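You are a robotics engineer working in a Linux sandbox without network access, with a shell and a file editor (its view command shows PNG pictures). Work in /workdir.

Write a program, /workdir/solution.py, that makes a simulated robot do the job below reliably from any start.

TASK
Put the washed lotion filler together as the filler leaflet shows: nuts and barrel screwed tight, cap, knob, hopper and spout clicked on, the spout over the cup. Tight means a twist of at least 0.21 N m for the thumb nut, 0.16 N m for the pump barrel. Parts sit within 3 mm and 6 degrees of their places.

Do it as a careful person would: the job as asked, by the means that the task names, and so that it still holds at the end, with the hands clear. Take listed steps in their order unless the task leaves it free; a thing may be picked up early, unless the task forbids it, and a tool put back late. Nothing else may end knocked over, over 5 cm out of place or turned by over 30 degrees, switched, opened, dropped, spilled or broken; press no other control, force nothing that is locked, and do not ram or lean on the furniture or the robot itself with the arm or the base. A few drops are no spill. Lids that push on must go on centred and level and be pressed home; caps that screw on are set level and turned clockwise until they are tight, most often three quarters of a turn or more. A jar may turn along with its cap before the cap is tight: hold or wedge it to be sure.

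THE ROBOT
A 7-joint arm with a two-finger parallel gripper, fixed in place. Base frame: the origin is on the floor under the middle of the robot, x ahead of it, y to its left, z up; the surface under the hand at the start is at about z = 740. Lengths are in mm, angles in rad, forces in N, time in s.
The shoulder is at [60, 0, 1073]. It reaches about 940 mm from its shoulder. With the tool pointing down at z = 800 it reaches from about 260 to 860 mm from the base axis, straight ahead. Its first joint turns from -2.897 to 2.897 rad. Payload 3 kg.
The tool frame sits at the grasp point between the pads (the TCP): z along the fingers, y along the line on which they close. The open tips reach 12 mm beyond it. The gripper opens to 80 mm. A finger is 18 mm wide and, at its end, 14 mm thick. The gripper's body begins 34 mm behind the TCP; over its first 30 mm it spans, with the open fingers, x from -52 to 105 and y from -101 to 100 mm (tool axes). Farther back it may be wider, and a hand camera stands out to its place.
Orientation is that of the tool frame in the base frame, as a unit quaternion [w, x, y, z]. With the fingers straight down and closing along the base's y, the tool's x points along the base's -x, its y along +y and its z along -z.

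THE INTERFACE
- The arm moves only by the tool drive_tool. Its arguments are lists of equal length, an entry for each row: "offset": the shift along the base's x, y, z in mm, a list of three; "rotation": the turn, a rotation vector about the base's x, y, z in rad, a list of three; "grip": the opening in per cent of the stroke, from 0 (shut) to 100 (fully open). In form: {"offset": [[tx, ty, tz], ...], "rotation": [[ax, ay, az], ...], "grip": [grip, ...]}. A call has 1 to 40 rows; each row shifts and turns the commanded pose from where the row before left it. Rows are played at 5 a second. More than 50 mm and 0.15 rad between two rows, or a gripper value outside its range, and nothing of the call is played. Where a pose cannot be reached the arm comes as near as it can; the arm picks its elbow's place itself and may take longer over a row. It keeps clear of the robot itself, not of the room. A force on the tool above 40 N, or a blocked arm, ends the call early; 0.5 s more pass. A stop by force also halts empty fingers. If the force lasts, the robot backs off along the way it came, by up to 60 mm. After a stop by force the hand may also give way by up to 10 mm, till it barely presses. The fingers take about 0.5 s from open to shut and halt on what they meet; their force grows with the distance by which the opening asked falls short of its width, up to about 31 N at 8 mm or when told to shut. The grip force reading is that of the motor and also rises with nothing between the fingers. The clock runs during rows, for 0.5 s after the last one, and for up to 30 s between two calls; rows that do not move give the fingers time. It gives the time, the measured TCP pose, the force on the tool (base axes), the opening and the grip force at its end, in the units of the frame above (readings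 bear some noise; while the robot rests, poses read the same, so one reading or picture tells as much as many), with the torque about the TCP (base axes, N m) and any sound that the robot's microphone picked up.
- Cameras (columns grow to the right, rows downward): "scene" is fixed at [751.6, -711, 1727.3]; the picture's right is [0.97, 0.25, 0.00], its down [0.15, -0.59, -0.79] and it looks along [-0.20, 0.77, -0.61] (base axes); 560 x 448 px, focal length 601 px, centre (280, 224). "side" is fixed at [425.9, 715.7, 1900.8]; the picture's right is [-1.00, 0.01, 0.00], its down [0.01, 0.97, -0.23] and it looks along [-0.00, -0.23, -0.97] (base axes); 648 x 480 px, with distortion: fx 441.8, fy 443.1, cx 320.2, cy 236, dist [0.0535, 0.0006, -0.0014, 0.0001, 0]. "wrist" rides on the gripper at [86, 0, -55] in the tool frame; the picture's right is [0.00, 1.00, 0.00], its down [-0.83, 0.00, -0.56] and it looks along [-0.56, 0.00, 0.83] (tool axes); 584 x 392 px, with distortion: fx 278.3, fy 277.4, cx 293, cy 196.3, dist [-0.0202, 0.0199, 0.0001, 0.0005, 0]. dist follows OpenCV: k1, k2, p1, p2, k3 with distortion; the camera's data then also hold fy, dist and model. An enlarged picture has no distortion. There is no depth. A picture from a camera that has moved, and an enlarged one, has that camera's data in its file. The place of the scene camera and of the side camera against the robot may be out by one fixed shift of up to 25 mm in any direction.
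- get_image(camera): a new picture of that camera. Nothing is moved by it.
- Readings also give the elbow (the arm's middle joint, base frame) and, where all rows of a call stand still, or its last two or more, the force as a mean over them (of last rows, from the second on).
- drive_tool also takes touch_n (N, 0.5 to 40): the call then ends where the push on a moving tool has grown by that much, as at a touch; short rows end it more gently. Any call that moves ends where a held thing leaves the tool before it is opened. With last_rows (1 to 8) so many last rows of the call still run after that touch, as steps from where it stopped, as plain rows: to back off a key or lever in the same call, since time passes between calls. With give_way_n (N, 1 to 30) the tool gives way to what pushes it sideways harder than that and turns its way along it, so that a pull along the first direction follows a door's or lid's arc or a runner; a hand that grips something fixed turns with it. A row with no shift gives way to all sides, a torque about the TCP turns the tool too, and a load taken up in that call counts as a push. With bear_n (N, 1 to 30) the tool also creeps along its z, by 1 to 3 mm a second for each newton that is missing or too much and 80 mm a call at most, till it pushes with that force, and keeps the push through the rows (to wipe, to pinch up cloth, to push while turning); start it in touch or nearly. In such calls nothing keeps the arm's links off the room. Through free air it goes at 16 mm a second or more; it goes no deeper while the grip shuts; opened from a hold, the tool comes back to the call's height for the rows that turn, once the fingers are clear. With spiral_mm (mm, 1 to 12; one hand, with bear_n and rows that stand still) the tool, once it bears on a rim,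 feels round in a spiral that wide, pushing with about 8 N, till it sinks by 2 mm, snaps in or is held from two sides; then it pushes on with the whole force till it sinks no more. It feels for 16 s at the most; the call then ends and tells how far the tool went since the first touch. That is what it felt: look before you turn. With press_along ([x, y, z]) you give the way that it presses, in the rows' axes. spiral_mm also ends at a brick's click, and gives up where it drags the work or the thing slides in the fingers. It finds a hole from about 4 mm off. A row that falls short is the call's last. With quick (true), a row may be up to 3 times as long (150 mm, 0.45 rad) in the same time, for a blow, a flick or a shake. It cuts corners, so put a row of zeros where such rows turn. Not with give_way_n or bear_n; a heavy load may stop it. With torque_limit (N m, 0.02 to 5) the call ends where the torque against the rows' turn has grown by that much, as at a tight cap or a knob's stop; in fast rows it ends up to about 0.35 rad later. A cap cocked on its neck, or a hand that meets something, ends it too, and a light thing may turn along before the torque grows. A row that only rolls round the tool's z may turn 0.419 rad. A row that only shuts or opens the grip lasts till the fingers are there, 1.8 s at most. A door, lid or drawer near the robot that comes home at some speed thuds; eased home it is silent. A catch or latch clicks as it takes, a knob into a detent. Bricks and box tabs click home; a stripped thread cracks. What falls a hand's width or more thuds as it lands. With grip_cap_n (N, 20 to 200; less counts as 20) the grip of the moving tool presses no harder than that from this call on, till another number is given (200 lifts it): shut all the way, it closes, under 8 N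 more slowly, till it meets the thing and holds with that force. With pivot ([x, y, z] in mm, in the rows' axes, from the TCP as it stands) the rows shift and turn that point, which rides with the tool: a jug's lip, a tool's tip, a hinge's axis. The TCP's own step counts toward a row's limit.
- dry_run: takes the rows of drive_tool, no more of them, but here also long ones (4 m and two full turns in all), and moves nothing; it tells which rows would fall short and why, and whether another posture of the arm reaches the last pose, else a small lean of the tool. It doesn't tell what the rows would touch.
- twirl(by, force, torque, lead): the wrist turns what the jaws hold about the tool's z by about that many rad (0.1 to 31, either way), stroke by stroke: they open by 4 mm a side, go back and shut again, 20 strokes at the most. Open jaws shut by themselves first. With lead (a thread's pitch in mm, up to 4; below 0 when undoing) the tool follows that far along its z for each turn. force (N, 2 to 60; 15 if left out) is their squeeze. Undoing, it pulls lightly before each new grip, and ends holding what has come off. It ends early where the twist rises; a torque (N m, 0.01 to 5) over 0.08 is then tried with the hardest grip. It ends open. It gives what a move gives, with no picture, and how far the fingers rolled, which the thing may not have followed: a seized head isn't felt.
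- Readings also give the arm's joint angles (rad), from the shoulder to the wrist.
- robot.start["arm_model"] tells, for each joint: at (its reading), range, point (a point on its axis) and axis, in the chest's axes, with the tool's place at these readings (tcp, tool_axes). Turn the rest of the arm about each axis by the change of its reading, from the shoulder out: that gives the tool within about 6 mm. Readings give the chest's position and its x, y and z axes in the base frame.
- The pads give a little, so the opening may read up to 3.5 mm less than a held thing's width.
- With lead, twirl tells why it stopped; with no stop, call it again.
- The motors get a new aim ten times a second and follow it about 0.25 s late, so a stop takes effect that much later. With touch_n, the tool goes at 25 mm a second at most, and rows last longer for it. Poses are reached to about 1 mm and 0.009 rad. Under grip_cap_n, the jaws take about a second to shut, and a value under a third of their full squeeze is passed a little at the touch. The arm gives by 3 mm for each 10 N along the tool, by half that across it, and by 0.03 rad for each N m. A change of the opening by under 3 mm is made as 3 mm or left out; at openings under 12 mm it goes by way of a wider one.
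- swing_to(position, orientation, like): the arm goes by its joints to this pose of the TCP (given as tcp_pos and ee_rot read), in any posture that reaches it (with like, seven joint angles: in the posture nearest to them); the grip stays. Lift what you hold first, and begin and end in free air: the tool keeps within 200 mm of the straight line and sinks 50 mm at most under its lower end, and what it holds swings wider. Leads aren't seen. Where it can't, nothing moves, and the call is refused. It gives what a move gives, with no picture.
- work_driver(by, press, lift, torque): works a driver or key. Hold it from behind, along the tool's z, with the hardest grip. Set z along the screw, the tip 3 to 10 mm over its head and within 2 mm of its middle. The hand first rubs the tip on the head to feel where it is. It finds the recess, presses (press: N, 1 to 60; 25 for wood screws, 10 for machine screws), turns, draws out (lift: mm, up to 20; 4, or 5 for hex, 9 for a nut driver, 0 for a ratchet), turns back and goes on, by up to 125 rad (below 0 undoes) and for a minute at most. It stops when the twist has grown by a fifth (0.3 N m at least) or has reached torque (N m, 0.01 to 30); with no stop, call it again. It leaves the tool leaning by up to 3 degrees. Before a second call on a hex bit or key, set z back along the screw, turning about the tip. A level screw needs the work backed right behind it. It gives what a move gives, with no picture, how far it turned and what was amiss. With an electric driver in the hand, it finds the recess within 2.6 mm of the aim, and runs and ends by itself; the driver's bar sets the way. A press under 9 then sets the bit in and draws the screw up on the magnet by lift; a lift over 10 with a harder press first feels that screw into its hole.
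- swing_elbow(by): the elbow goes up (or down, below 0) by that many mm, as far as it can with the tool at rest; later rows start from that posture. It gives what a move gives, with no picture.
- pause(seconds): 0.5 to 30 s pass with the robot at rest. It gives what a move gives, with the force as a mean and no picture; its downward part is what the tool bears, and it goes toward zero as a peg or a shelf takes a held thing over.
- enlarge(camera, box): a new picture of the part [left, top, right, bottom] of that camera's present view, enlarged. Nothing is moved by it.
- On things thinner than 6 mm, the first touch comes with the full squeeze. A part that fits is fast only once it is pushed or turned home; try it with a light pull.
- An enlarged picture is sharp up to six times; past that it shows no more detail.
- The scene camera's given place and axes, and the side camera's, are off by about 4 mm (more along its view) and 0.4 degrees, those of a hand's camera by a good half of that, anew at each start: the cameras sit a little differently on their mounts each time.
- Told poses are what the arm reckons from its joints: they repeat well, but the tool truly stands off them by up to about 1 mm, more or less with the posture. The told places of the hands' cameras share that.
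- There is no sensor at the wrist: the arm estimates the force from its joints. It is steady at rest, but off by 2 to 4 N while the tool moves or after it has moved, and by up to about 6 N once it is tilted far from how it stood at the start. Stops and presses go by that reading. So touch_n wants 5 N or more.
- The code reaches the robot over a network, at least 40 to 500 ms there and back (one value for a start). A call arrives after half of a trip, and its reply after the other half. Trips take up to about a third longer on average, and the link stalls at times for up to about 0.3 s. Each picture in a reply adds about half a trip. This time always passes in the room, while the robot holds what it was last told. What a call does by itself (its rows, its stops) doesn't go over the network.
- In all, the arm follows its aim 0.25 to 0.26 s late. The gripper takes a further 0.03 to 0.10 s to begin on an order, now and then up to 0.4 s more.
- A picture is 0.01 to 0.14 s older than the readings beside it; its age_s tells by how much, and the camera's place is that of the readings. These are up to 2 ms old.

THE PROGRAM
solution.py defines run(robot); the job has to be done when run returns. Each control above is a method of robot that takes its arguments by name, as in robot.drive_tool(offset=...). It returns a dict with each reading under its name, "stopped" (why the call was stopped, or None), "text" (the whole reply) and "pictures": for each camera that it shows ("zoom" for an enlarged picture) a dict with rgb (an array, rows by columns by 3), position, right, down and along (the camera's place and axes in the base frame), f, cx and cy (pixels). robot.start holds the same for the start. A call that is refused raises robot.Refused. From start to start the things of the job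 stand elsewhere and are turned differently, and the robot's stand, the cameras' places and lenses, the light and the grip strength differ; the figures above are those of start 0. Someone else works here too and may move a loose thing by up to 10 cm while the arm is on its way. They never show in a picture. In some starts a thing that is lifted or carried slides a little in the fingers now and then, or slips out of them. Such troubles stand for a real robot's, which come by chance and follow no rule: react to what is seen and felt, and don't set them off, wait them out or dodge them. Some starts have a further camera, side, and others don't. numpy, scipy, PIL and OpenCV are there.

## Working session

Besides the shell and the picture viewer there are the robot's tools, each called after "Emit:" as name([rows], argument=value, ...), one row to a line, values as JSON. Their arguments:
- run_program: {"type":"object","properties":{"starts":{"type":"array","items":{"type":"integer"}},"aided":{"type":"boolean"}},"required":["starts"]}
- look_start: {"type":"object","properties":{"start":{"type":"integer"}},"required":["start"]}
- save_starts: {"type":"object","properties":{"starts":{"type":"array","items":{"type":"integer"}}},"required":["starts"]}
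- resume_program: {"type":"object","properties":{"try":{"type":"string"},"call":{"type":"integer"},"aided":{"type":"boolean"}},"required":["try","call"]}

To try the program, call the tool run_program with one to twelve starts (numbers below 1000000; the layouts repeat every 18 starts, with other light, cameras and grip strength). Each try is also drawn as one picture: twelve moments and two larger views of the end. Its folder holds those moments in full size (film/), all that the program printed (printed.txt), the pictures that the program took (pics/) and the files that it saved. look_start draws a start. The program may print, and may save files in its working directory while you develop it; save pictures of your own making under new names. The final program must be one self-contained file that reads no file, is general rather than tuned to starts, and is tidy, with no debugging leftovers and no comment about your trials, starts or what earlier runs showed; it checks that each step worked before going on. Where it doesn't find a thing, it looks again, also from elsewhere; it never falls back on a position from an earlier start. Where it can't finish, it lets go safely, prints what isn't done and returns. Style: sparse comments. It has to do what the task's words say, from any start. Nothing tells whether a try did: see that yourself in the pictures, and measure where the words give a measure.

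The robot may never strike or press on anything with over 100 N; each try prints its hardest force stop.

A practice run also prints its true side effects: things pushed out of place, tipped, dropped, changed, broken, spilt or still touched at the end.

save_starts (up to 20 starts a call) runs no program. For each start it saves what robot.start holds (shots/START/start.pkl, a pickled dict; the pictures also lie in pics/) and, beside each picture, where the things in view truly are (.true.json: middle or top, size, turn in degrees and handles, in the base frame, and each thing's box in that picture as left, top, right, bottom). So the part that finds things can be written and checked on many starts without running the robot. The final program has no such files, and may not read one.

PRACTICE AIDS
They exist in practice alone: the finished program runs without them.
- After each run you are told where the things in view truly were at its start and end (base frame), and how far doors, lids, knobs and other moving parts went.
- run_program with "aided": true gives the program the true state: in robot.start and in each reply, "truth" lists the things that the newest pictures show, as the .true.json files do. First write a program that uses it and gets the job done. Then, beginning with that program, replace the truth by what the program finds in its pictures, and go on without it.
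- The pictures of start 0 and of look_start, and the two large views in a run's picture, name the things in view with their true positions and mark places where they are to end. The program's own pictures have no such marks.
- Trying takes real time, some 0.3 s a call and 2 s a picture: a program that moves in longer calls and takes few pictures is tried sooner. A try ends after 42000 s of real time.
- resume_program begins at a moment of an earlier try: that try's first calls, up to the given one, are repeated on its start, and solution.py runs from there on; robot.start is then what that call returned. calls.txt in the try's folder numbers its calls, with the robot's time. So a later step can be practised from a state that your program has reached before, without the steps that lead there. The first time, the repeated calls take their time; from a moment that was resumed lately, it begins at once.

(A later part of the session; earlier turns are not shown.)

View /tmp/f.png

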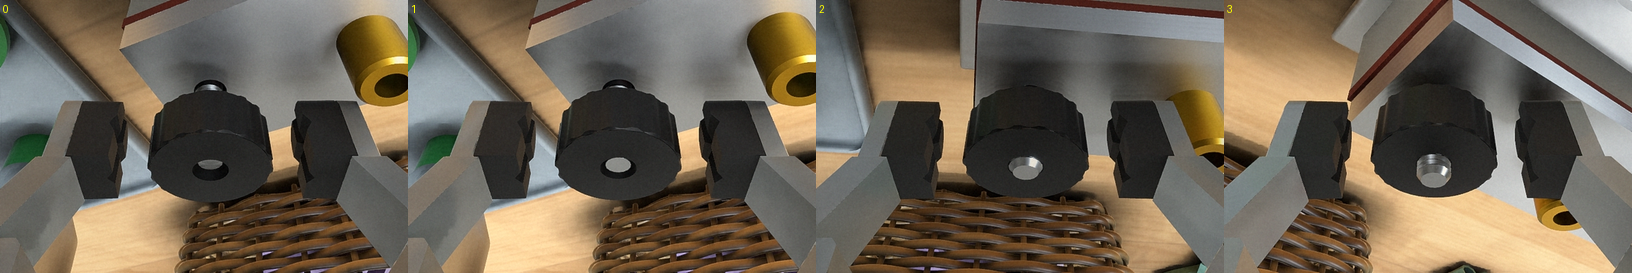

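```bash
cd /workdir; ls; ls src dev runs; wc -l src/* dev/*.py
```

```text
dev
mont.py
pics
runs
shots
solution.py
src
start0
tab.py
dev:
build.py
collect.py
dims.py
dv.py
handfit.py
harness.py
layouts.py
lib1.py
mounts.pkl
p.sh
sheet.py
x0.py
x1.py
x2.py
x3.py

runs:
001_start0
003_start1
004_start0
005_start0
006_start0
006_start12
006_start5
007_start0
008_start0
009_start0
010_start0
011_start0

src:
00_head.py
10_shape.py
20_parts.py
30_fit.py
40_arm.py
50_scene.py
60_hands.py
   90 src/00_head.py
  113 src/10_shape.py
   98 src/20_parts.py
  173 src/30_fit.py
  193 src/40_arm.py
  128 src/50_scene.py
   79 src/60_hands.py
   15 dev/build.py
   46 dev/collect.py
   93 dev/dims.py
   38 dev/dv.py
   22 dev/handfit.py
   60 dev/harness.py
   16 dev/layouts.py
   40 dev/lib1.py
    2 dev/sheet.py
   28 dev/x0.py
   70 dev/x1.py
   17 dev/x2.py
   53 dev/x3.py
 1374 total
```

```bash
cd /workdir; cat src/00_head.py src/10_shape.py src/20_parts.py
```

```text
"""Assemble the hand lotion filler in the order of its leaflet.

Every part is found by fitting its known shape to pictures of the wrist camera, gripped where
a model of the hand and arm has room, measured again in the fingers, and set down by feel.
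"""
import itertools

import cv2
import numpy as np
from scipy.spatial.transform import Rotation

TABLE = 740.0
TRAY = TABLE + 5.0
EX, EY, EZ = np.eye(3)


class Failed(Exception):
    """A step did not work out."""


# ---------------------------------------------------------------- geometry

def unit(v):
    v = np.asarray(v, float)
    return v / np.maximum(np.linalg.norm(v, axis=-1, keepdims=True), 1e-12)


def rot(v):
    return Rotation.from_rotvec(np.asarray(v, float)).as_matrix()


def rotvec(R):
    return Rotation.from_matrix(R).as_rotvec()


def pose(p=(0, 0, 0), R=np.eye(3)):
    T = np.eye(4)
    T[:3, :3], T[:3, 3] = R, p
    return T


def inv(T):
    return pose(-T[:3, :3].T @ T[:3, 3], T[:3, :3].T)


def apply(T, points):
    return np.asarray(points, float) @ T[:3, :3].T + T[:3, 3]


def shifted(T, d):
    return pose(T[:3, 3] + d, T[:3, :3])


def turned(T, w, about=None):
    """T turned by the rotation vector w about a point (its own origin by default)."""
    c = T[:3, 3] if about is None else np.asarray(about, float)
    R = rot(w)
    return pose(c + R @ (T[:3, 3] - c), R @ T[:3, :3])


def heading(angle):
    return np.array([np.cos(angle), np.sin(angle), 0.0])


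def bearing(v):
    return float(np.arctan2(v[1], v[0]))


def wrap(angle):
    return (angle + np.pi) % (2 * np.pi) - np.pi


def angle_between(a, b):
    return float(np.arctan2(np.linalg.norm(np.cross(a, b)), np.dot(a, b)))


def swing(a, b):
    """The shortest rotation vector that takes direction a to direction b."""
    return unit(np.cross(a, b)) * angle_between(a, b)


def across(axis):
    u = unit(np.cross(axis, EX if abs(axis[0]) < 0.9 else EY))
    return u, np.cross(axis, u)


def fingers_down(yaw, lean=0.0):
    """Tool axes with the camera looking towards yaw; lean > 0 swings the fingertips that way."""
    return rot(EZ * yaw) @ rot(-EY * lean) @ np.diag([-1.0, 1.0, -1.0])

# ---------------------------------------------------------------- shapes

SIDES = 20


class Shape:
    """A part as convex solids (for hiding and clearance) and as edges (for fitting)."""

    def __init__(self):
        self.faces = np.zeros((0, SIDES + 2, 4))
        self.skin = np.zeros((0, 3))
        self.edges = np.zeros((0, 7))
        self.limbs = []

    def _solid(self, normals, through, skin):
        planes = np.c_[normals, -np.sum(normals * through, axis=1)]
        self.faces = np.concatenate([self.faces, np.resize(planes, (1, SIDES + 2, 4))])
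        self.skin = np.concatenate([self.skin, skin])
        return self

    def line(self, a, b, weight=1.0, step=3.0):
        a, b = np.asarray(a, float), np.asarray(b, float)
        n = int(np.clip(np.linalg.norm(b - a) / step + 0.37, 3, 36))
        t = (np.arange(n)[:, None] + 0.5) / n
        rows = np.c_[a + t * (b - a), np.tile(unit(b - a), (n, 1)), np.full(n, weight)]
        self.edges = np.concatenate([self.edges, rows])
        return self

    def ring(self, centre, r, axis=EZ, weight=1.0):
        u, v = across(axis)
        n = 20 if r < 6.7 else 32 if r < 13.3 else 48
        t = np.arange(n)[:, None] * 2 * np.pi / n
        rows = np.c_[centre + r * (np.cos(t) * u + np.sin(t) * v), np.cos(t) * v - np.sin(t) * u, np.full(n, weight)]
        self.edges = np.concatenate([self.edges, rows])
        return self

    def outline(self, corners, weight=1.0):
        for a, b in zip(corners, corners[1:] + corners[:1]):
            self.line(a, b, weight)
        return self

    def cone(self, a, b, ra, rb, weight=1.0):
        a, b = np.asarray(a, float), np.asarray(b, float)
        axis, length = unit(b - a), np.linalg.norm(b - a)
        u, v = across(axis)
        t = np.arange(SIDES)[:, None] * 2 * np.pi / SIDES
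        out = np.cos(t) * u + np.sin(t) * v
        normals = np.vstack([unit(out * length + axis * (ra - rb)), -axis, axis])
        through = np.vstack([a + out * ra * np.cos(np.pi / SIDES), a, b])
        skin = [a + s * (b - a) + out[::1 if ra + rb > 16 else 4] * (ra + s * (rb - ra))
                for s in np.linspace(0, 1, int(length / 7) + 2)]
        if weight and length > 2.2:
            self.limbs.append((a, b, ra, rb, weight))
        return self._solid(normals, through, np.vstack(skin + [a, b]))

    def box(self, low, high, T=np.eye(4), weight=0.0):
        low, high = np.asarray(low, float), np.asarray(high, float)
        axes = [np.linspace(a, b, int((b - a) / 8) + 2) for a, b in zip(low, high)]
        grid = np.stack(np.meshgrid(*axes, indexing="ij"), -1).reshape(-1, 3)
        grid = grid[np.any((grid == low) | (grid == high), axis=1)]
        if weight:
            corners = [(low[0], low[1]), (high[0], low[1]), (high[0], high[1]), (low[0], high[1])]
            self.outline([(x, y, high[2]) for x, y in corners], weight)
            self.outline([(x, y, low[2]) for x, y in corners], weight * 0.3)
            if high[2] - low[2] > 12:
                for x, y in corners:
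                    self.line((x, y, low[2]), (x, y, high[2]), weight)
        normals = np.vstack([-np.eye(3), np.eye(3)]) @ T[:3, :3].T
        return self._solid(normals, apply(T, [low] * 3 + [high] * 3), apply(T, grid))

    def lathe(self, profile, at=(0, 0), limbs=1.0):
        """A body of revolution from rows of (radius, height, weight of the ring there)."""
        for (r0, z0, _), (r1, z1, _) in zip(profile, profile[1:]):
            if z1 > z0:
                self.cone((*at, z0), (*at, z1), r0, r1, limbs)
        for r, z, weight in profile:
            if weight:
                self.ring(np.array([*at, z]), r, weight=weight)
        return self

    def contour(self, eye):
        """Edge points, tangents and weights, with the outlines of round sides seen from eye."""
        sides = Shape()
        for a, b, ra, rb, weight in self.limbs:
            axis, length = unit(b - a), np.linalg.norm(b - a)
            h = (eye - a) @ axis
            out = eye - a - h * axis
            c = (ra + (rb - ra) * h / length) / max(np.linalg.norm(out), 1e-6)
            if abs(c) < 0.98:
                out = unit(out)
                side = np.sqrt(1 - c * c) * np.cross(axis, out)
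                for d in (c * out + side, c * out - side):
                    sides.line(a + ra * d, b + rb * d, weight, step=2.0)
        return np.concatenate([self.edges, sides.edges])

    def hides(self, points, eye, grow=-0.25):
        """Which of the points cannot be seen from eye."""
        hidden = np.zeros(len(points), bool)
        for planes in self.faces:
            at = points @ planes[:, :3].T + planes[:, 3] - grow
            end = planes[:, :3] @ eye + planes[:, 3] - grow
            t = at / np.where(at == end, 1e-9, at - end)
            enter = np.where(at > 0, np.where(end > 0, 2.0, t), 0.0).max(axis=1)
            leave = np.where((at <= 0) & (end > 0), t, 1.0).min(axis=1)
            hidden |= enter < leave
        return hidden

    def distance(self, points):
        """A lower bound on each point's distance from the shape, below zero inside it."""
        flat = self.faces.reshape(-1, 4).astype(np.float32)
        d = flat[:, :3] @ np.asarray(points, np.float32).T + flat[:, 3:]
        return d.reshape(len(self.faces), SIDES + 2, -1).max(axis=1).min(axis=0)

# ---------------------------------------------------------------- the parts (mm; origin under the middle, z up)

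STUD_X, PORT_X, ROW_Y = 100.0, 55.0, 40.0
RING = np.array([55.0, -35.0])
PLATE = 11.0


def base_shape():
    s = Shape().box([-125, -75, 0], [125, 75, 9.4])
    s.outline([(-124.4, -74.4, 9.7), (124.4, -74.4, 9.7), (124.4, 74.4, 9.7), (-124.4, 74.4, 9.7)], 0.4)
    s.outline([(-100, -60, 11.1), (0, -60, 11.1), (0, -30, 11.1), (-100, -30, 11.1)])
    for x in (-STUD_X, STUD_X):
        s.lathe([(4, 10, 0), (4, 73.5, 0.3), (2.75, 75, 0.6)], (x, ROW_Y))
    return s.ring(np.array([*RING, 14.0]), 27.5, weight=0.2).ring(np.array([*RING, 14.0]), 30, weight=0.2)


def strip_shape(height, holes):
    s = Shape().box([-115, -25, 0], [115, 25, height], weight=1.0)
    for x, r in holes:
        for side in {x, -x}:
            s.ring(np.array([side, 0, height]), r)
    return s


def cover_shape():
    s = strip_shape(10.4, [(STUD_X, 4.6)])
    for x, r, top in ((-PORT_X, 12, 22.5), (0, 14.1, 22.5), (PORT_X, 8, 26.5)):
        s.lathe([(r, 10.4, 0.5), (r, top - 1.2, 0.3), (r - 1, top, 0.3), (3.7, top, 1)], (x, 0))
    return s


def barrel_shape():
    s = Shape().lathe([(18.7, 0, 1), (18.7, 16, 0), (19, 16, 1), (19, 94.3, 0.7), (15.7, 95, 0.3), (14.4, 93.8, 0.5)])
    for z in range(28, 79, 10):
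        s.ring(EZ * z, 19.05, weight=0.4)
    return s.ring(np.zeros(3), 15.2, weight=0.5)


def spout_shape():
    s = Shape().lathe([(12, 0, 1), (12, 30.1, 1), (4.8, 34.6, 0.3)]).ring(np.zeros(3), 8.6, weight=0.4)
    quarter = np.linspace(0, np.pi / 2, 4)
    path = [(0, 0, 34.6)] + [(0, 12.5 * (np.cos(t) - 1), 49.6 + 12.5 * np.sin(t)) for t in quarter]
    path += [(0, -62.5 - 12.5 * np.sin(t), 49.6 + 12.5 * np.cos(t)) for t in quarter] + [(0, -75, 36)]
    for a, b in zip(path, path[1:]):
        s.cone(a, b, 4.5, 4.5)
    return s.ring(np.array([0, -75, 36.0]), 4.5)


def lathe(*profile):
    return Shape().lathe(profile)


SHAPES = {
    "base": base_shape(),
    "block": strip_shape(28, [(STUD_X, 4.7), (PORT_X, 12), (0, 6.9)]),
    "valve": lathe((10.3, 0, 0), (11.3, 2, 0.6), (11.3, 7, 1), (6, 9, 1), (6, 28, 0.6), (5.1, 29, 0.6)),
    "gasket": strip_shape(4.1, [(STUD_X, 4.6), (PORT_X, 7.9), (0, 7.9)]),
    "cover": cover_shape(),
    "nut": lathe((10, 0, 0), (10, 5, 0), (14.7, 5.3, 0.3), (14.7, 16, 0.3), (14.25, 17, 0.8), (4.4, 17, 1.5)),
    "barrel": barrel_shape(),
    "piston": lathe((14, 0, 0.3), (14, 18.7, 1), (5, 18.7, 0.3), (5, 133.8, 0.5), (3.8, 135, 1)),
    "cap": lathe((22.5, 0, 1), (22.5, 17, 0.6), (21.6, 18, 0.6), (5.75, 18, 1.5)),
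    "collar": lathe((12, 0, 1), (12, 16.1, 1), (6.35, 16.1, 1)),
    "knob": lathe((10, 0, 0.2), (10, 11.4, 0), (16, 11.4, 1), (16, 23.4, 1), (13.25, 27, 1)),
    "cup": lathe((25.5, 0, 1), (25.9, 22, 1), (23.8, 22, 1)),
    "spout": spout_shape(),
    "hopper": lathe((16, 0, 1), (16, 16, 1), (29, 42, 0), (29, 110, 1), (27.8, 110, 1)),
    "lid": lathe((27, 0, 0), (27, 7, 0), (29.5, 7, 0.5), (29.5, 10.3, 1), (9, 14, 0.6), (9, 29, 0.6), (8, 30, 0.6)),
    "peg": lathe((7.5, 0, 0.7), (7.5, 13, 0.6), (6.5, 14, 0.6)),
}

# The hand in tool axes: low corner, high corner, pitch about the box's middle.
HAND = [((-21, -102, -52), (21, 102, -35), 0), ((-25, -103, -70), (25, 103, -52), 0),
        ((-29, -103, -88), (29, 103, -70), 0), ((-32, -103, -127), (32, 103, -88), 0),
        ((-44, -44, -165), (44, 44, -102), 0), ((-32, -105, -150), (32, 105, -100), 0),
        ((-53, -17, -89), (-25, 17, -46), 0), ((81, -13, -79), (107, 13, -53), -0.6),
        ((27, -6, -87), (93, 6, -75), -0.44)]
FINGER = [((-9, 0, -7), (9, 14.5, 10)), ((-10.5, 7, -13), (10.5, 19, -5)),
          ((-10.5, 10, -22), (10.5, 25, -13)), ((-10.5, 1, -40), (10.5, 27, -22))]


def finger_shape(opening):
    s = Shape()
    for side in (1, -1):
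        for low, high in FINGER:
            s.box(low, high, pose([0, side * opening / 2, 0], np.diag([side, side, 1.0])))
    return s


def pad_shape(opening):
    """The edges of the finger pads that the wrist camera sees."""
    s = Shape()
    for side in (1, -1):
        for a, b in (((8.5, 9.4, -5.8), (8.5, 9.4, 7.7)), ((8.5, 3, 8.7), (8.5, 12, 8.7)),
                     ((-8.5, 3, -6.8), (-8.5, 7, -6.8)), ((7.5, 8.05, -6.8), (-7.5, 8.05, -6.8))):
            s.line(*(np.array([x, side * (opening / 2 + y), z]) for x, y, z in (a, b)), step=0.7)
    return s
```

```bash
cd /workdir; cat src/30_fit.py src/40_arm.py
```

```text
# ---------------------------------------------------------------- fitting shapes to pictures

LINEAR = (((np.arange(256) + 14) / 269) ** 2.4).astype(np.float32)


class View:
    """One undistorted picture of the wrist camera, with the tool pose at which it was taken."""

    def __init__(self, picture, tool, mount, opening):
        self.rgb = np.ascontiguousarray(picture["rgb"])
        self.f = float(picture["f"])
        self.centre = np.array([picture["cx"], picture["cy"]], float) - 0.5
        self.size = np.array(self.rgb.shape[1::-1])
        self.tool, self.mount, self.opening = tool, mount, opening
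        self.light = cv2.GaussianBlur(LINEAR[self.rgb], (0, 0), 0.9)

    @property
    def camera(self):
        return self.tool @ self.mount

    def project(self, points):
        v = apply(inv(self.camera), points)
        return self.centre + self.f * v[..., :2] / np.maximum(v[..., 2:], 1e-3)

    def scale(self, point):
        """Pixels per millimetre at a point."""
        return self.f / max(apply(inv(self.camera), point)[2], 20.0)

    def inside(self, pixels, margin=2):
        return np.all((pixels > margin) & (pixels < self.size - 1 - margin), axis=-1)

    def rays(self, pixels):
        pixels = np.asarray(pixels, float)
        v = np.concatenate([(pixels - self.centre) / self.f, np.ones(pixels.shape[:-1] + (1,))], -1)
        return v @ self.camera[:3, :3].T

    def on_plane(self, pixels, z):
        eye, d = self.camera[:3, 3], self.rays(pixels)
        return eye + d * (z - eye[2]) / np.minimum(d[..., 2:], -1e-3)

    def hidden(self, points, others=(), fingers=True):
        eye = self.camera[:3, 3]
        hidden = ~self.inside(self.project(points))
        blockers = [(shape, T, 0.6) for shape, T in others]
        if fingers:
            blockers.append((finger_shape(round(self.opening)), self.tool, 0.8))
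        for shape, T, grow in blockers:
            back = inv(T)
            hidden |= shape.hides(apply(back, points), apply(back, eye), grow)
        return hidden


def sample(image, pixels):
    """Bilinear samples of an image at an array of pixel places."""
    flat = np.ascontiguousarray(pixels, np.float32).reshape(-1, 2)
    n = len(flat)
    if not n:
        return np.zeros(pixels.shape[:-1] + image.shape[2:], image.dtype)
    grid = np.resize(flat, (n // 512 + 1, 512, 2))
    out = cv2.remap(image, grid, None, cv2.INTER_LINEAR, borderMode=cv2.BORDER_REPLICATE)
    return out.reshape((-1,) + image.shape[2:])[:n].reshape(pixels.shape[:-1] + image.shape[2:])


class Trace:
    """The visible edge points of a shape in one view, and the picture's edges next to them."""

    def __init__(self, view, shape, T, others=(), fingers=True):
        self.view = view
        eye = apply(inv(T), view.camera[:3, 3])
        rows = shape.contour(eye)
        self.total = rows[~shape.hides(rows[:, :3], eye), 6].sum()
        self.index = np.flatnonzero(~shape.hides(rows[:, :3], eye)
                                    & ~view.hidden(apply(T, rows[:, :3]), others, fingers))
        rows = rows[self.index]
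        self.points, self.weight = rows[:, :3], rows[:, 6]
        self.pixels = view.project(apply(T, self.points))
        self.along = unit(view.project(apply(T, self.points + 0.1 * rows[:, 3:6])) - self.pixels)
        self.normal = self.along[:, ::-1] * [1, -1]
        self.scale = view.scale(apply(T, shape.edges[:, :3].mean(axis=0)))

    def profile(self, reach):
        """Slope of the light, and its contrast, along each normal from -reach to reach pixels."""
        s = np.arange(-reach - 1, reach + 2)[None, :, None, None]
        t = np.array([-2.0, 0.0, 2.0])[None, None, :, None]
        places = self.pixels[:, None, None] + s * self.normal[:, None, None] + t * self.along[:, None, None]
        light = sample(self.view.light, places).mean(axis=2)
        slope = (light[:, 2:] - light[:, :-2]) / 2
        level = light[:, 1:-1] * 0.7 + light[:, 1:-1].mean(axis=-1, keepdims=True) * 0.3 + 0.004
        return np.linalg.norm(slope, axis=-1), 56 * np.linalg.norm(slope / level ** 0.78, axis=-1)

    def search(self, reach):
        """Keep the three best edges within reach (pixels) of each point."""
        reach = int(np.ceil(reach)) + 1
        g, contrast = self.profile(reach)
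        left, mid, right = g[:, :-2], g[:, 1:-1], g[:, 2:]
        peak = np.where((mid > left) & (mid >= right) & (contrast[:, 1:-1] > 1.5), contrast[:, 1:-1], 0.0)
        fine = 0.5 * (left - right) / np.minimum(left - 2 * mid + right, -1e-9)
        place = np.arange(1 - reach, reach) + np.clip(fine, -0.5, 0.5)
        best = np.argsort(-peak, axis=1)[:, :3]
        strength = np.take_along_axis(peak, best, 1)
        self.found = np.take_along_axis(place, best, 1)
        self.trust = strength / (strength + 4) * np.sqrt(strength / np.maximum(strength[:, :1], 1e-6))

    def offsets(self, T, points=None):
        moved = self.view.project(apply(T, self.points if points is None else points))
        return np.sum((moved - self.pixels) * self.normal, axis=1)

    def match(self, offsets, width):
        """Each point's miss to its likeliest edge, and the weight of that match."""
        miss = self.found - offsets[:, None]
        likely = self.trust / (1 + (miss / width) ** 2) ** 2
        k = np.argmax(likely, axis=1)[:, None]
        return np.take_along_axis(miss, k, 1)[:, 0], np.take_along_axis(likely, k, 1)[:, 0] * self.weight


def settle(traces, offsets_at, slack, start, width, rounds=4):
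    """Robust Gauss-Newton on parameters x, each held to zero as tightly as its slack says."""
    x, slack = np.array(start, float), np.asarray(slack, float)
    free = np.flatnonzero(slack > 0)
    here = offsets_at(x)
    steps = np.minimum(slack, 1.0) * 1e-3
    slopes = [offsets_at(x + steps[k] * np.eye(len(x))[k]) for k in free]
    J = [np.stack([(s[i] - here[i]) / steps[k] for k, s in zip(free, slopes)], 1) for i in range(len(traces))]
    dx = np.zeros(len(free))
    for _ in range(rounds):
        H, g = np.diag(1 / slack[free] ** 2), -(x[free] + dx) / slack[free] ** 2
        for trace, at, j in zip(traces, here, J):
            miss, weight = trace.match(at + j @ dx, max(width * trace.scale, 0.8))
            weight = weight * 0.25 / (1 + (0.12 * trace.scale) ** 2)
            H, g = H + (j.T * weight) @ j, g + j.T @ (weight * miss)
        dx = dx + np.linalg.solve(H, g)
    x[free] += dx
    return x


class Fit:
    def __init__(self, T, score, seen):
        self.T, self.score, self.seen = T, score, seen


def nudge(T, x, centre, axes=np.eye(3)):
    return shifted(turned(T, axes @ x[3:6], centre), axes @ x[:3])


def judge(shape, T, views, others=(), tolerance=0.45):
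    """The share of the shape's visible edges that the pictures bear out, and how much is visible."""
    hit = count = total = 0.0
    for view in views:
        trace = Trace(view, shape, T, others)
        total += trace.total
        if len(trace.points):
            width = max(tolerance * trace.scale, 1.1)
            trace.search(2 * width)
            near = np.exp(-0.5 * (trace.found / width) ** 2) * np.minimum(trace.trust / 0.55, 1.0)
            hit += near.max(axis=1) @ trace.weight
            count += trace.weight.sum()
    return Fit(T, hit / max(count, 12.0), count / max(total, 1e-6))


def fit_shape(shape, T, views, slack, others=(), reach=(3.0, 1.5, 0.8, 0.5), axes=np.eye(3), centre=None):
    """Refine the pose T; slack says how far it may shift (mm) and turn (rad) along axes."""
    centre = apply(T, shape.edges[:, :3].mean(axis=0)) if centre is None else centre
    x = np.zeros(6)
    for r in reach:
        traces = [Trace(view, shape, nudge(T, x, centre, axes), others) for view in views]
        traces = [t for t in traces if len(t.points) > 5]
        if not traces:
            break
        for t in traces:
            t.search(max(1.3 * r * t.scale, 2.5))
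        x = settle(traces, lambda x: [t.offsets(nudge(T, x, centre, axes)) for t in traces], slack, x, 0.6 * r)
    return judge(shape, nudge(T, x, centre, axes), views, others)

# ---------------------------------------------------------------- the arm

FLIP = np.diag([-1.0, 1.0, -1.0])


def camera_pose(picture):
    axes = np.array([picture["right"], picture["down"], picture["along"]], float).T
    return pose(picture["position"], Rotation.from_matrix(axes).as_matrix())


class Chain:
    """The arm's kinematics, for many poses at once."""

    def __init__(self, start):
        model = start["arm_model"]
        chest = pose(start["chest position"], np.array(start["chest axes"], float).T)
        self.at, self.range = np.array(model["at"]), np.array(model["range"])
        self.point = apply(chest, model["point"])
        self.axis = unit(model["axis"]) @ chest[:3, :3].T
        self.tool = chest @ pose(model["tcp"], Rotation.from_matrix(np.array(model["tool_axes"]).T).as_matrix())

    def forward(self, q):
        """Tool poses, and a point and the direction of each joint's axis."""
        R, p = np.tile(np.eye(3), (len(q), 1, 1)), np.zeros((len(q), 3))
        points, axes = [], []
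        for k in range(7):
            points.append(R @ self.point[k] + p)
            axes.append(R @ self.axis[k])
            R = R @ rot((q[:, k:k + 1] - self.at[k]) * self.axis[k])
            p = points[-1] - R @ self.point[k]
        T = np.tile(np.eye(4), (len(q), 1, 1))
        T[:, :3, :3], T[:, :3, 3] = R, p
        return T @ self.tool, np.stack(points, 1), np.stack(axes, 1)

    def azimuth(self, T):
        return np.arctan2(T[..., 1, 3] - self.point[0, 1], T[..., 0, 3] - self.point[0, 0])

    def solve(self, goals):
        """Joint angles with the elbow up, and how far each posture is from its limits (< 0: no reach)."""
        azimuth = self.azimuth(goals)
        middle = self.range[6].mean()
        q = np.tile([0, 0.5, 0, 1.8, 0, 0.85, 0], (len(goals), 1))
        q[:, 0] = azimuth
        q[:, 6] = middle + wrap(azimuth - np.arctan2(-goals[:, 0, 1], goals[:, 1, 1]) - middle)
        low, high = self.range.T + [[0, 0, 0, 0.4, 0, 0, -1], [0, 0, 0, 0, 0, 0, 1]]
        for step in range(30):
            T, points, axes = self.forward(q)
            miss = np.c_[(goals[:, :3, 3] - T[:, :3, 3]) / 400, rotvec(goals[:, :3, :3] @ T[:, :3, :3].swapaxes(1, 2))]
            J = np.concatenate([np.cross(axes, T[:, None, :3, 3] - points) / 400, axes], 2).swapaxes(1, 2)
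            back = J.swapaxes(1, 2) @ np.linalg.inv(J @ J.swapaxes(1, 2) + (3e-3 if step < 20 else 2e-4) * np.eye(6))
            wish = np.zeros_like(q)
            if step < 20:
                wish[:, 2], wish[:, 4] = -0.3 * q[:, 2], -0.06 * q[:, 4]
            dq = wish + (back @ (miss - (J @ wish[..., None])[..., 0])[..., None])[..., 0]
            dq /= np.maximum(np.abs(dq).max(axis=1, keepdims=True) / 0.3, 1)
            q = np.clip(q + dq, low, high)
        room = np.minimum(q - self.range[:, 0], self.range[:, 1] - q)
        room[:, 3] = np.minimum(room[:, 3], q[:, 3] - 0.55)
        return q, np.where(np.linalg.norm(miss, axis=1) < 0.006, room.min(axis=1), -1.0)

    def links(self, q):
        """The wrist and forearm as capsules: two ends and a radius."""
        _, points, axes = self.forward(q)
        wrist, side, fore = points[:, 5], axes[:, 5], axes[:, 4]
        neck = points[:, 6] + axes[:, 6] * np.sum((wrist - points[:, 6]) * axes[:, 6], axis=1, keepdims=True)
        return [(wrist - 8 * side, wrist + 80 * side, 57), (wrist, neck, 54), (wrist, wrist - 384 * fore, 60),
                (wrist + 80 * side, wrist + 45 * side - 200 * fore, 50)]

    def angles(self, T, q):
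        """Yaw, pitch and roll of the tool, the yaw unwound as the wrist joint is."""
        a = Rotation.from_matrix(T[:3, :3] @ FLIP).as_euler("ZYX")
        near = self.azimuth(T) - q[6]
        a[0] = near + wrap(a[0] - near)
        return a


class Arm:
    def __init__(self, robot):
        self.robot, self.reading = robot, robot.start
        self.chain = Chain(robot.start)
        self.told = inv(pose(robot.start["tcp_pos"], self.chain.tool[:3, :3])) @ camera_pose(robot.start["pictures"]["wrist"])
        self.mount = self.told.copy()
        lens = robot.start["pictures"]["wrist"]
        self.focal, self.middle = float(lens["f"]), np.array([lens["cx"], lens["cy"]], float)
        self.frame = np.array(lens["rgb"].shape[1::-1], float)
        self.asked = float(self.reading["opening"])
        self.bias = np.zeros(3)
        self.aim = self.tool

    @property
    def tool(self):
        w, x, y, z = self.reading["ee_rot"]
        return pose(self.bias + self.reading["tcp_pos"], Rotation.from_quat([x, y, z, w]).as_matrix())

    @property
    def joints(self):
        return np.array(self.reading["joint angles"], float)

    @property
    def opening(self):
        return float(self.reading["opening"])

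    @property
    def force(self):
        return np.array(self.reading.get("mean force", self.reading["ft_force"]), float)

    def call(self, name, **arguments):
        try:
            self.reading = getattr(self.robot, name)(**arguments)
        except self.robot.Refused as why:
            raise Failed(f"the robot refused {name}: {why}")
        return self.reading["stopped"]

    def rows(self, shifts, turns=None, rest=0, **options):
        """Play rows of shifts and turns, then rest rows; tells why it stopped early, if it did."""
        shifts = np.reshape(np.asarray(shifts, float), (-1, 3))
        turns = np.zeros_like(shifts) if turns is None else np.asarray(turns, float)
        padded = [np.vstack([part, np.zeros((rest, 3))]) for part in (shifts, turns)]
        for k in range(0, len(padded[0]), 40):
            offset, rotation = (part[k:k + 40].tolist() for part in padded)
            stopped = self.call("drive_tool", offset=offset, rotation=rotation, grip=[self.asked / 0.8] * len(offset), **options)
            if stopped:
                break
        self.reckon(shifts, turns, bool(stopped))
        return stopped

    def reckon(self, shifts, turns, stopped):
        """Keep track of the commanded pose, from which the tool strays within a dead band."""
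        tool = self.tool
        if stopped:
            way = unit(shifts.sum(axis=0))
            self.aim = shifted(self.aim, way * ((tool[:3, 3] - self.aim[:3, 3]) @ way))
        else:
            for shift, turn in zip(shifts, turns):
                self.aim = shifted(turned(self.aim, turn), shift)
        shift, turn = self.miss(self.aim)
        log('   lag', shift, turn * 1000, 'after', shifts[-1:], turns[-1:] * 1000) if LAG else 0  #dev
        if stopped and turns.any() or np.linalg.norm(shift) > 1.6 or np.linalg.norm(turn) > 0.014:
            self.aim = tool

    def follow(self, path, speed=200.0, rest=1, **options):
        """Move through tool poses, starting and ending gently."""
        poses = np.array([self.aim] + list(path))
        turn = rotvec(poses[1:, :3, :3] @ poses[:-1, :3, :3].swapaxes(1, 2))
        shift = np.diff(poses[:, :3, 3], axis=0)
        cost = np.maximum(np.linalg.norm(shift, axis=1) / (speed / 5), np.linalg.norm(turn, axis=1) / 0.13) + 1e-6
        total = np.r_[0, np.cumsum(cost)]
        pace = np.ones(int(np.ceil(total[-1])) + 1 if total[-1] > 0.3 else 1)
        pace[[0, -1]] = 0.5
        marks = np.r_[0, np.cumsum(pace)] / pace.sum() * total[-1]
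        k = np.clip(np.searchsorted(total, marks) - 1, 0, len(cost) - 1)
        share = ((marks - total[k]) / cost[k])[:, None]
        places, axes = poses[k, :3, 3] + share * shift[k], rot(share * turn[k]) @ poses[k, :3, :3]
        return self.rows(np.diff(places, axis=0), rotvec(axes[1:] @ axes[:-1].swapaxes(1, 2)), rest, **options)

    def miss(self, goal):
        tool = self.tool
        return goal[:3, 3] - tool[:3, 3], rotvec(goal[:3, :3] @ tool[:3, :3].T)

    def trim(self, goal, way=-EZ, idle=EZ):
        """Arrive along way and about the axis idle, so that the dead band leaves little error across them."""
        for _ in range(3):
            near = shifted(turned(goal, idle * 0.027), -way * 4)
            shift, turn = near[:3, 3] - self.aim[:3, 3], rotvec(near[:3, :3] @ self.aim[:3, :3].T)
            n = int(max(np.linalg.norm(shift) / 15, np.linalg.norm(turn) / 0.08)) + 1
            self.rows([shift / n] * n + [way * 2] * 2, [turn / n] * n + [idle * -0.0135] * 2, rest=1)
            shift, turn = self.miss(goal)
            shift, turn = shift - way * (shift @ way), turn - idle * (turn @ idle)
            log('  trim', shift, turn * 1000)  #dev
            if np.linalg.norm(shift) < 0.55 and np.linalg.norm(turn) < 0.005:
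                break
            self.aim = shifted(turned(self.aim, -0.5 * turn), -0.5 * shift)

    def grip(self, width):
        self.asked = float(np.clip(width, 0, 80))
        self.rows([], rest=2)

    def picture(self, points=None, box=None):
        """An enlarged wrist picture that holds the given points. Its camera data also true up the tool's place."""
        if box is None:
            v = apply(inv(self.tool @ self.mount), points)
            pixels = np.clip(self.middle + self.focal * v[:, :2] / np.maximum(v[:, 2:], 10), 0, self.frame)
            low, high = pixels.min(axis=0), pixels.max(axis=0)
            size = self.frame * np.clip(((high - low + 12) / self.frame).max(), 0.17, 1.0)
            low = np.clip((low + high - size) / 2, 0, self.frame - size)
            box = np.r_[low, low + size]
        picture = self.robot.enlarge(camera="wrist", box=[int(b) for b in box])["pictures"]["zoom"]
        view = View(picture, camera_pose(picture) @ inv(self.told), self.mount, self.opening)
        keep_view(view, picture)  #dev
        drift = view.tool[:3, 3] - self.tool[:3, 3]
        self.bias, self.aim = self.bias + drift, shifted(self.aim, drift)
        return view
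```

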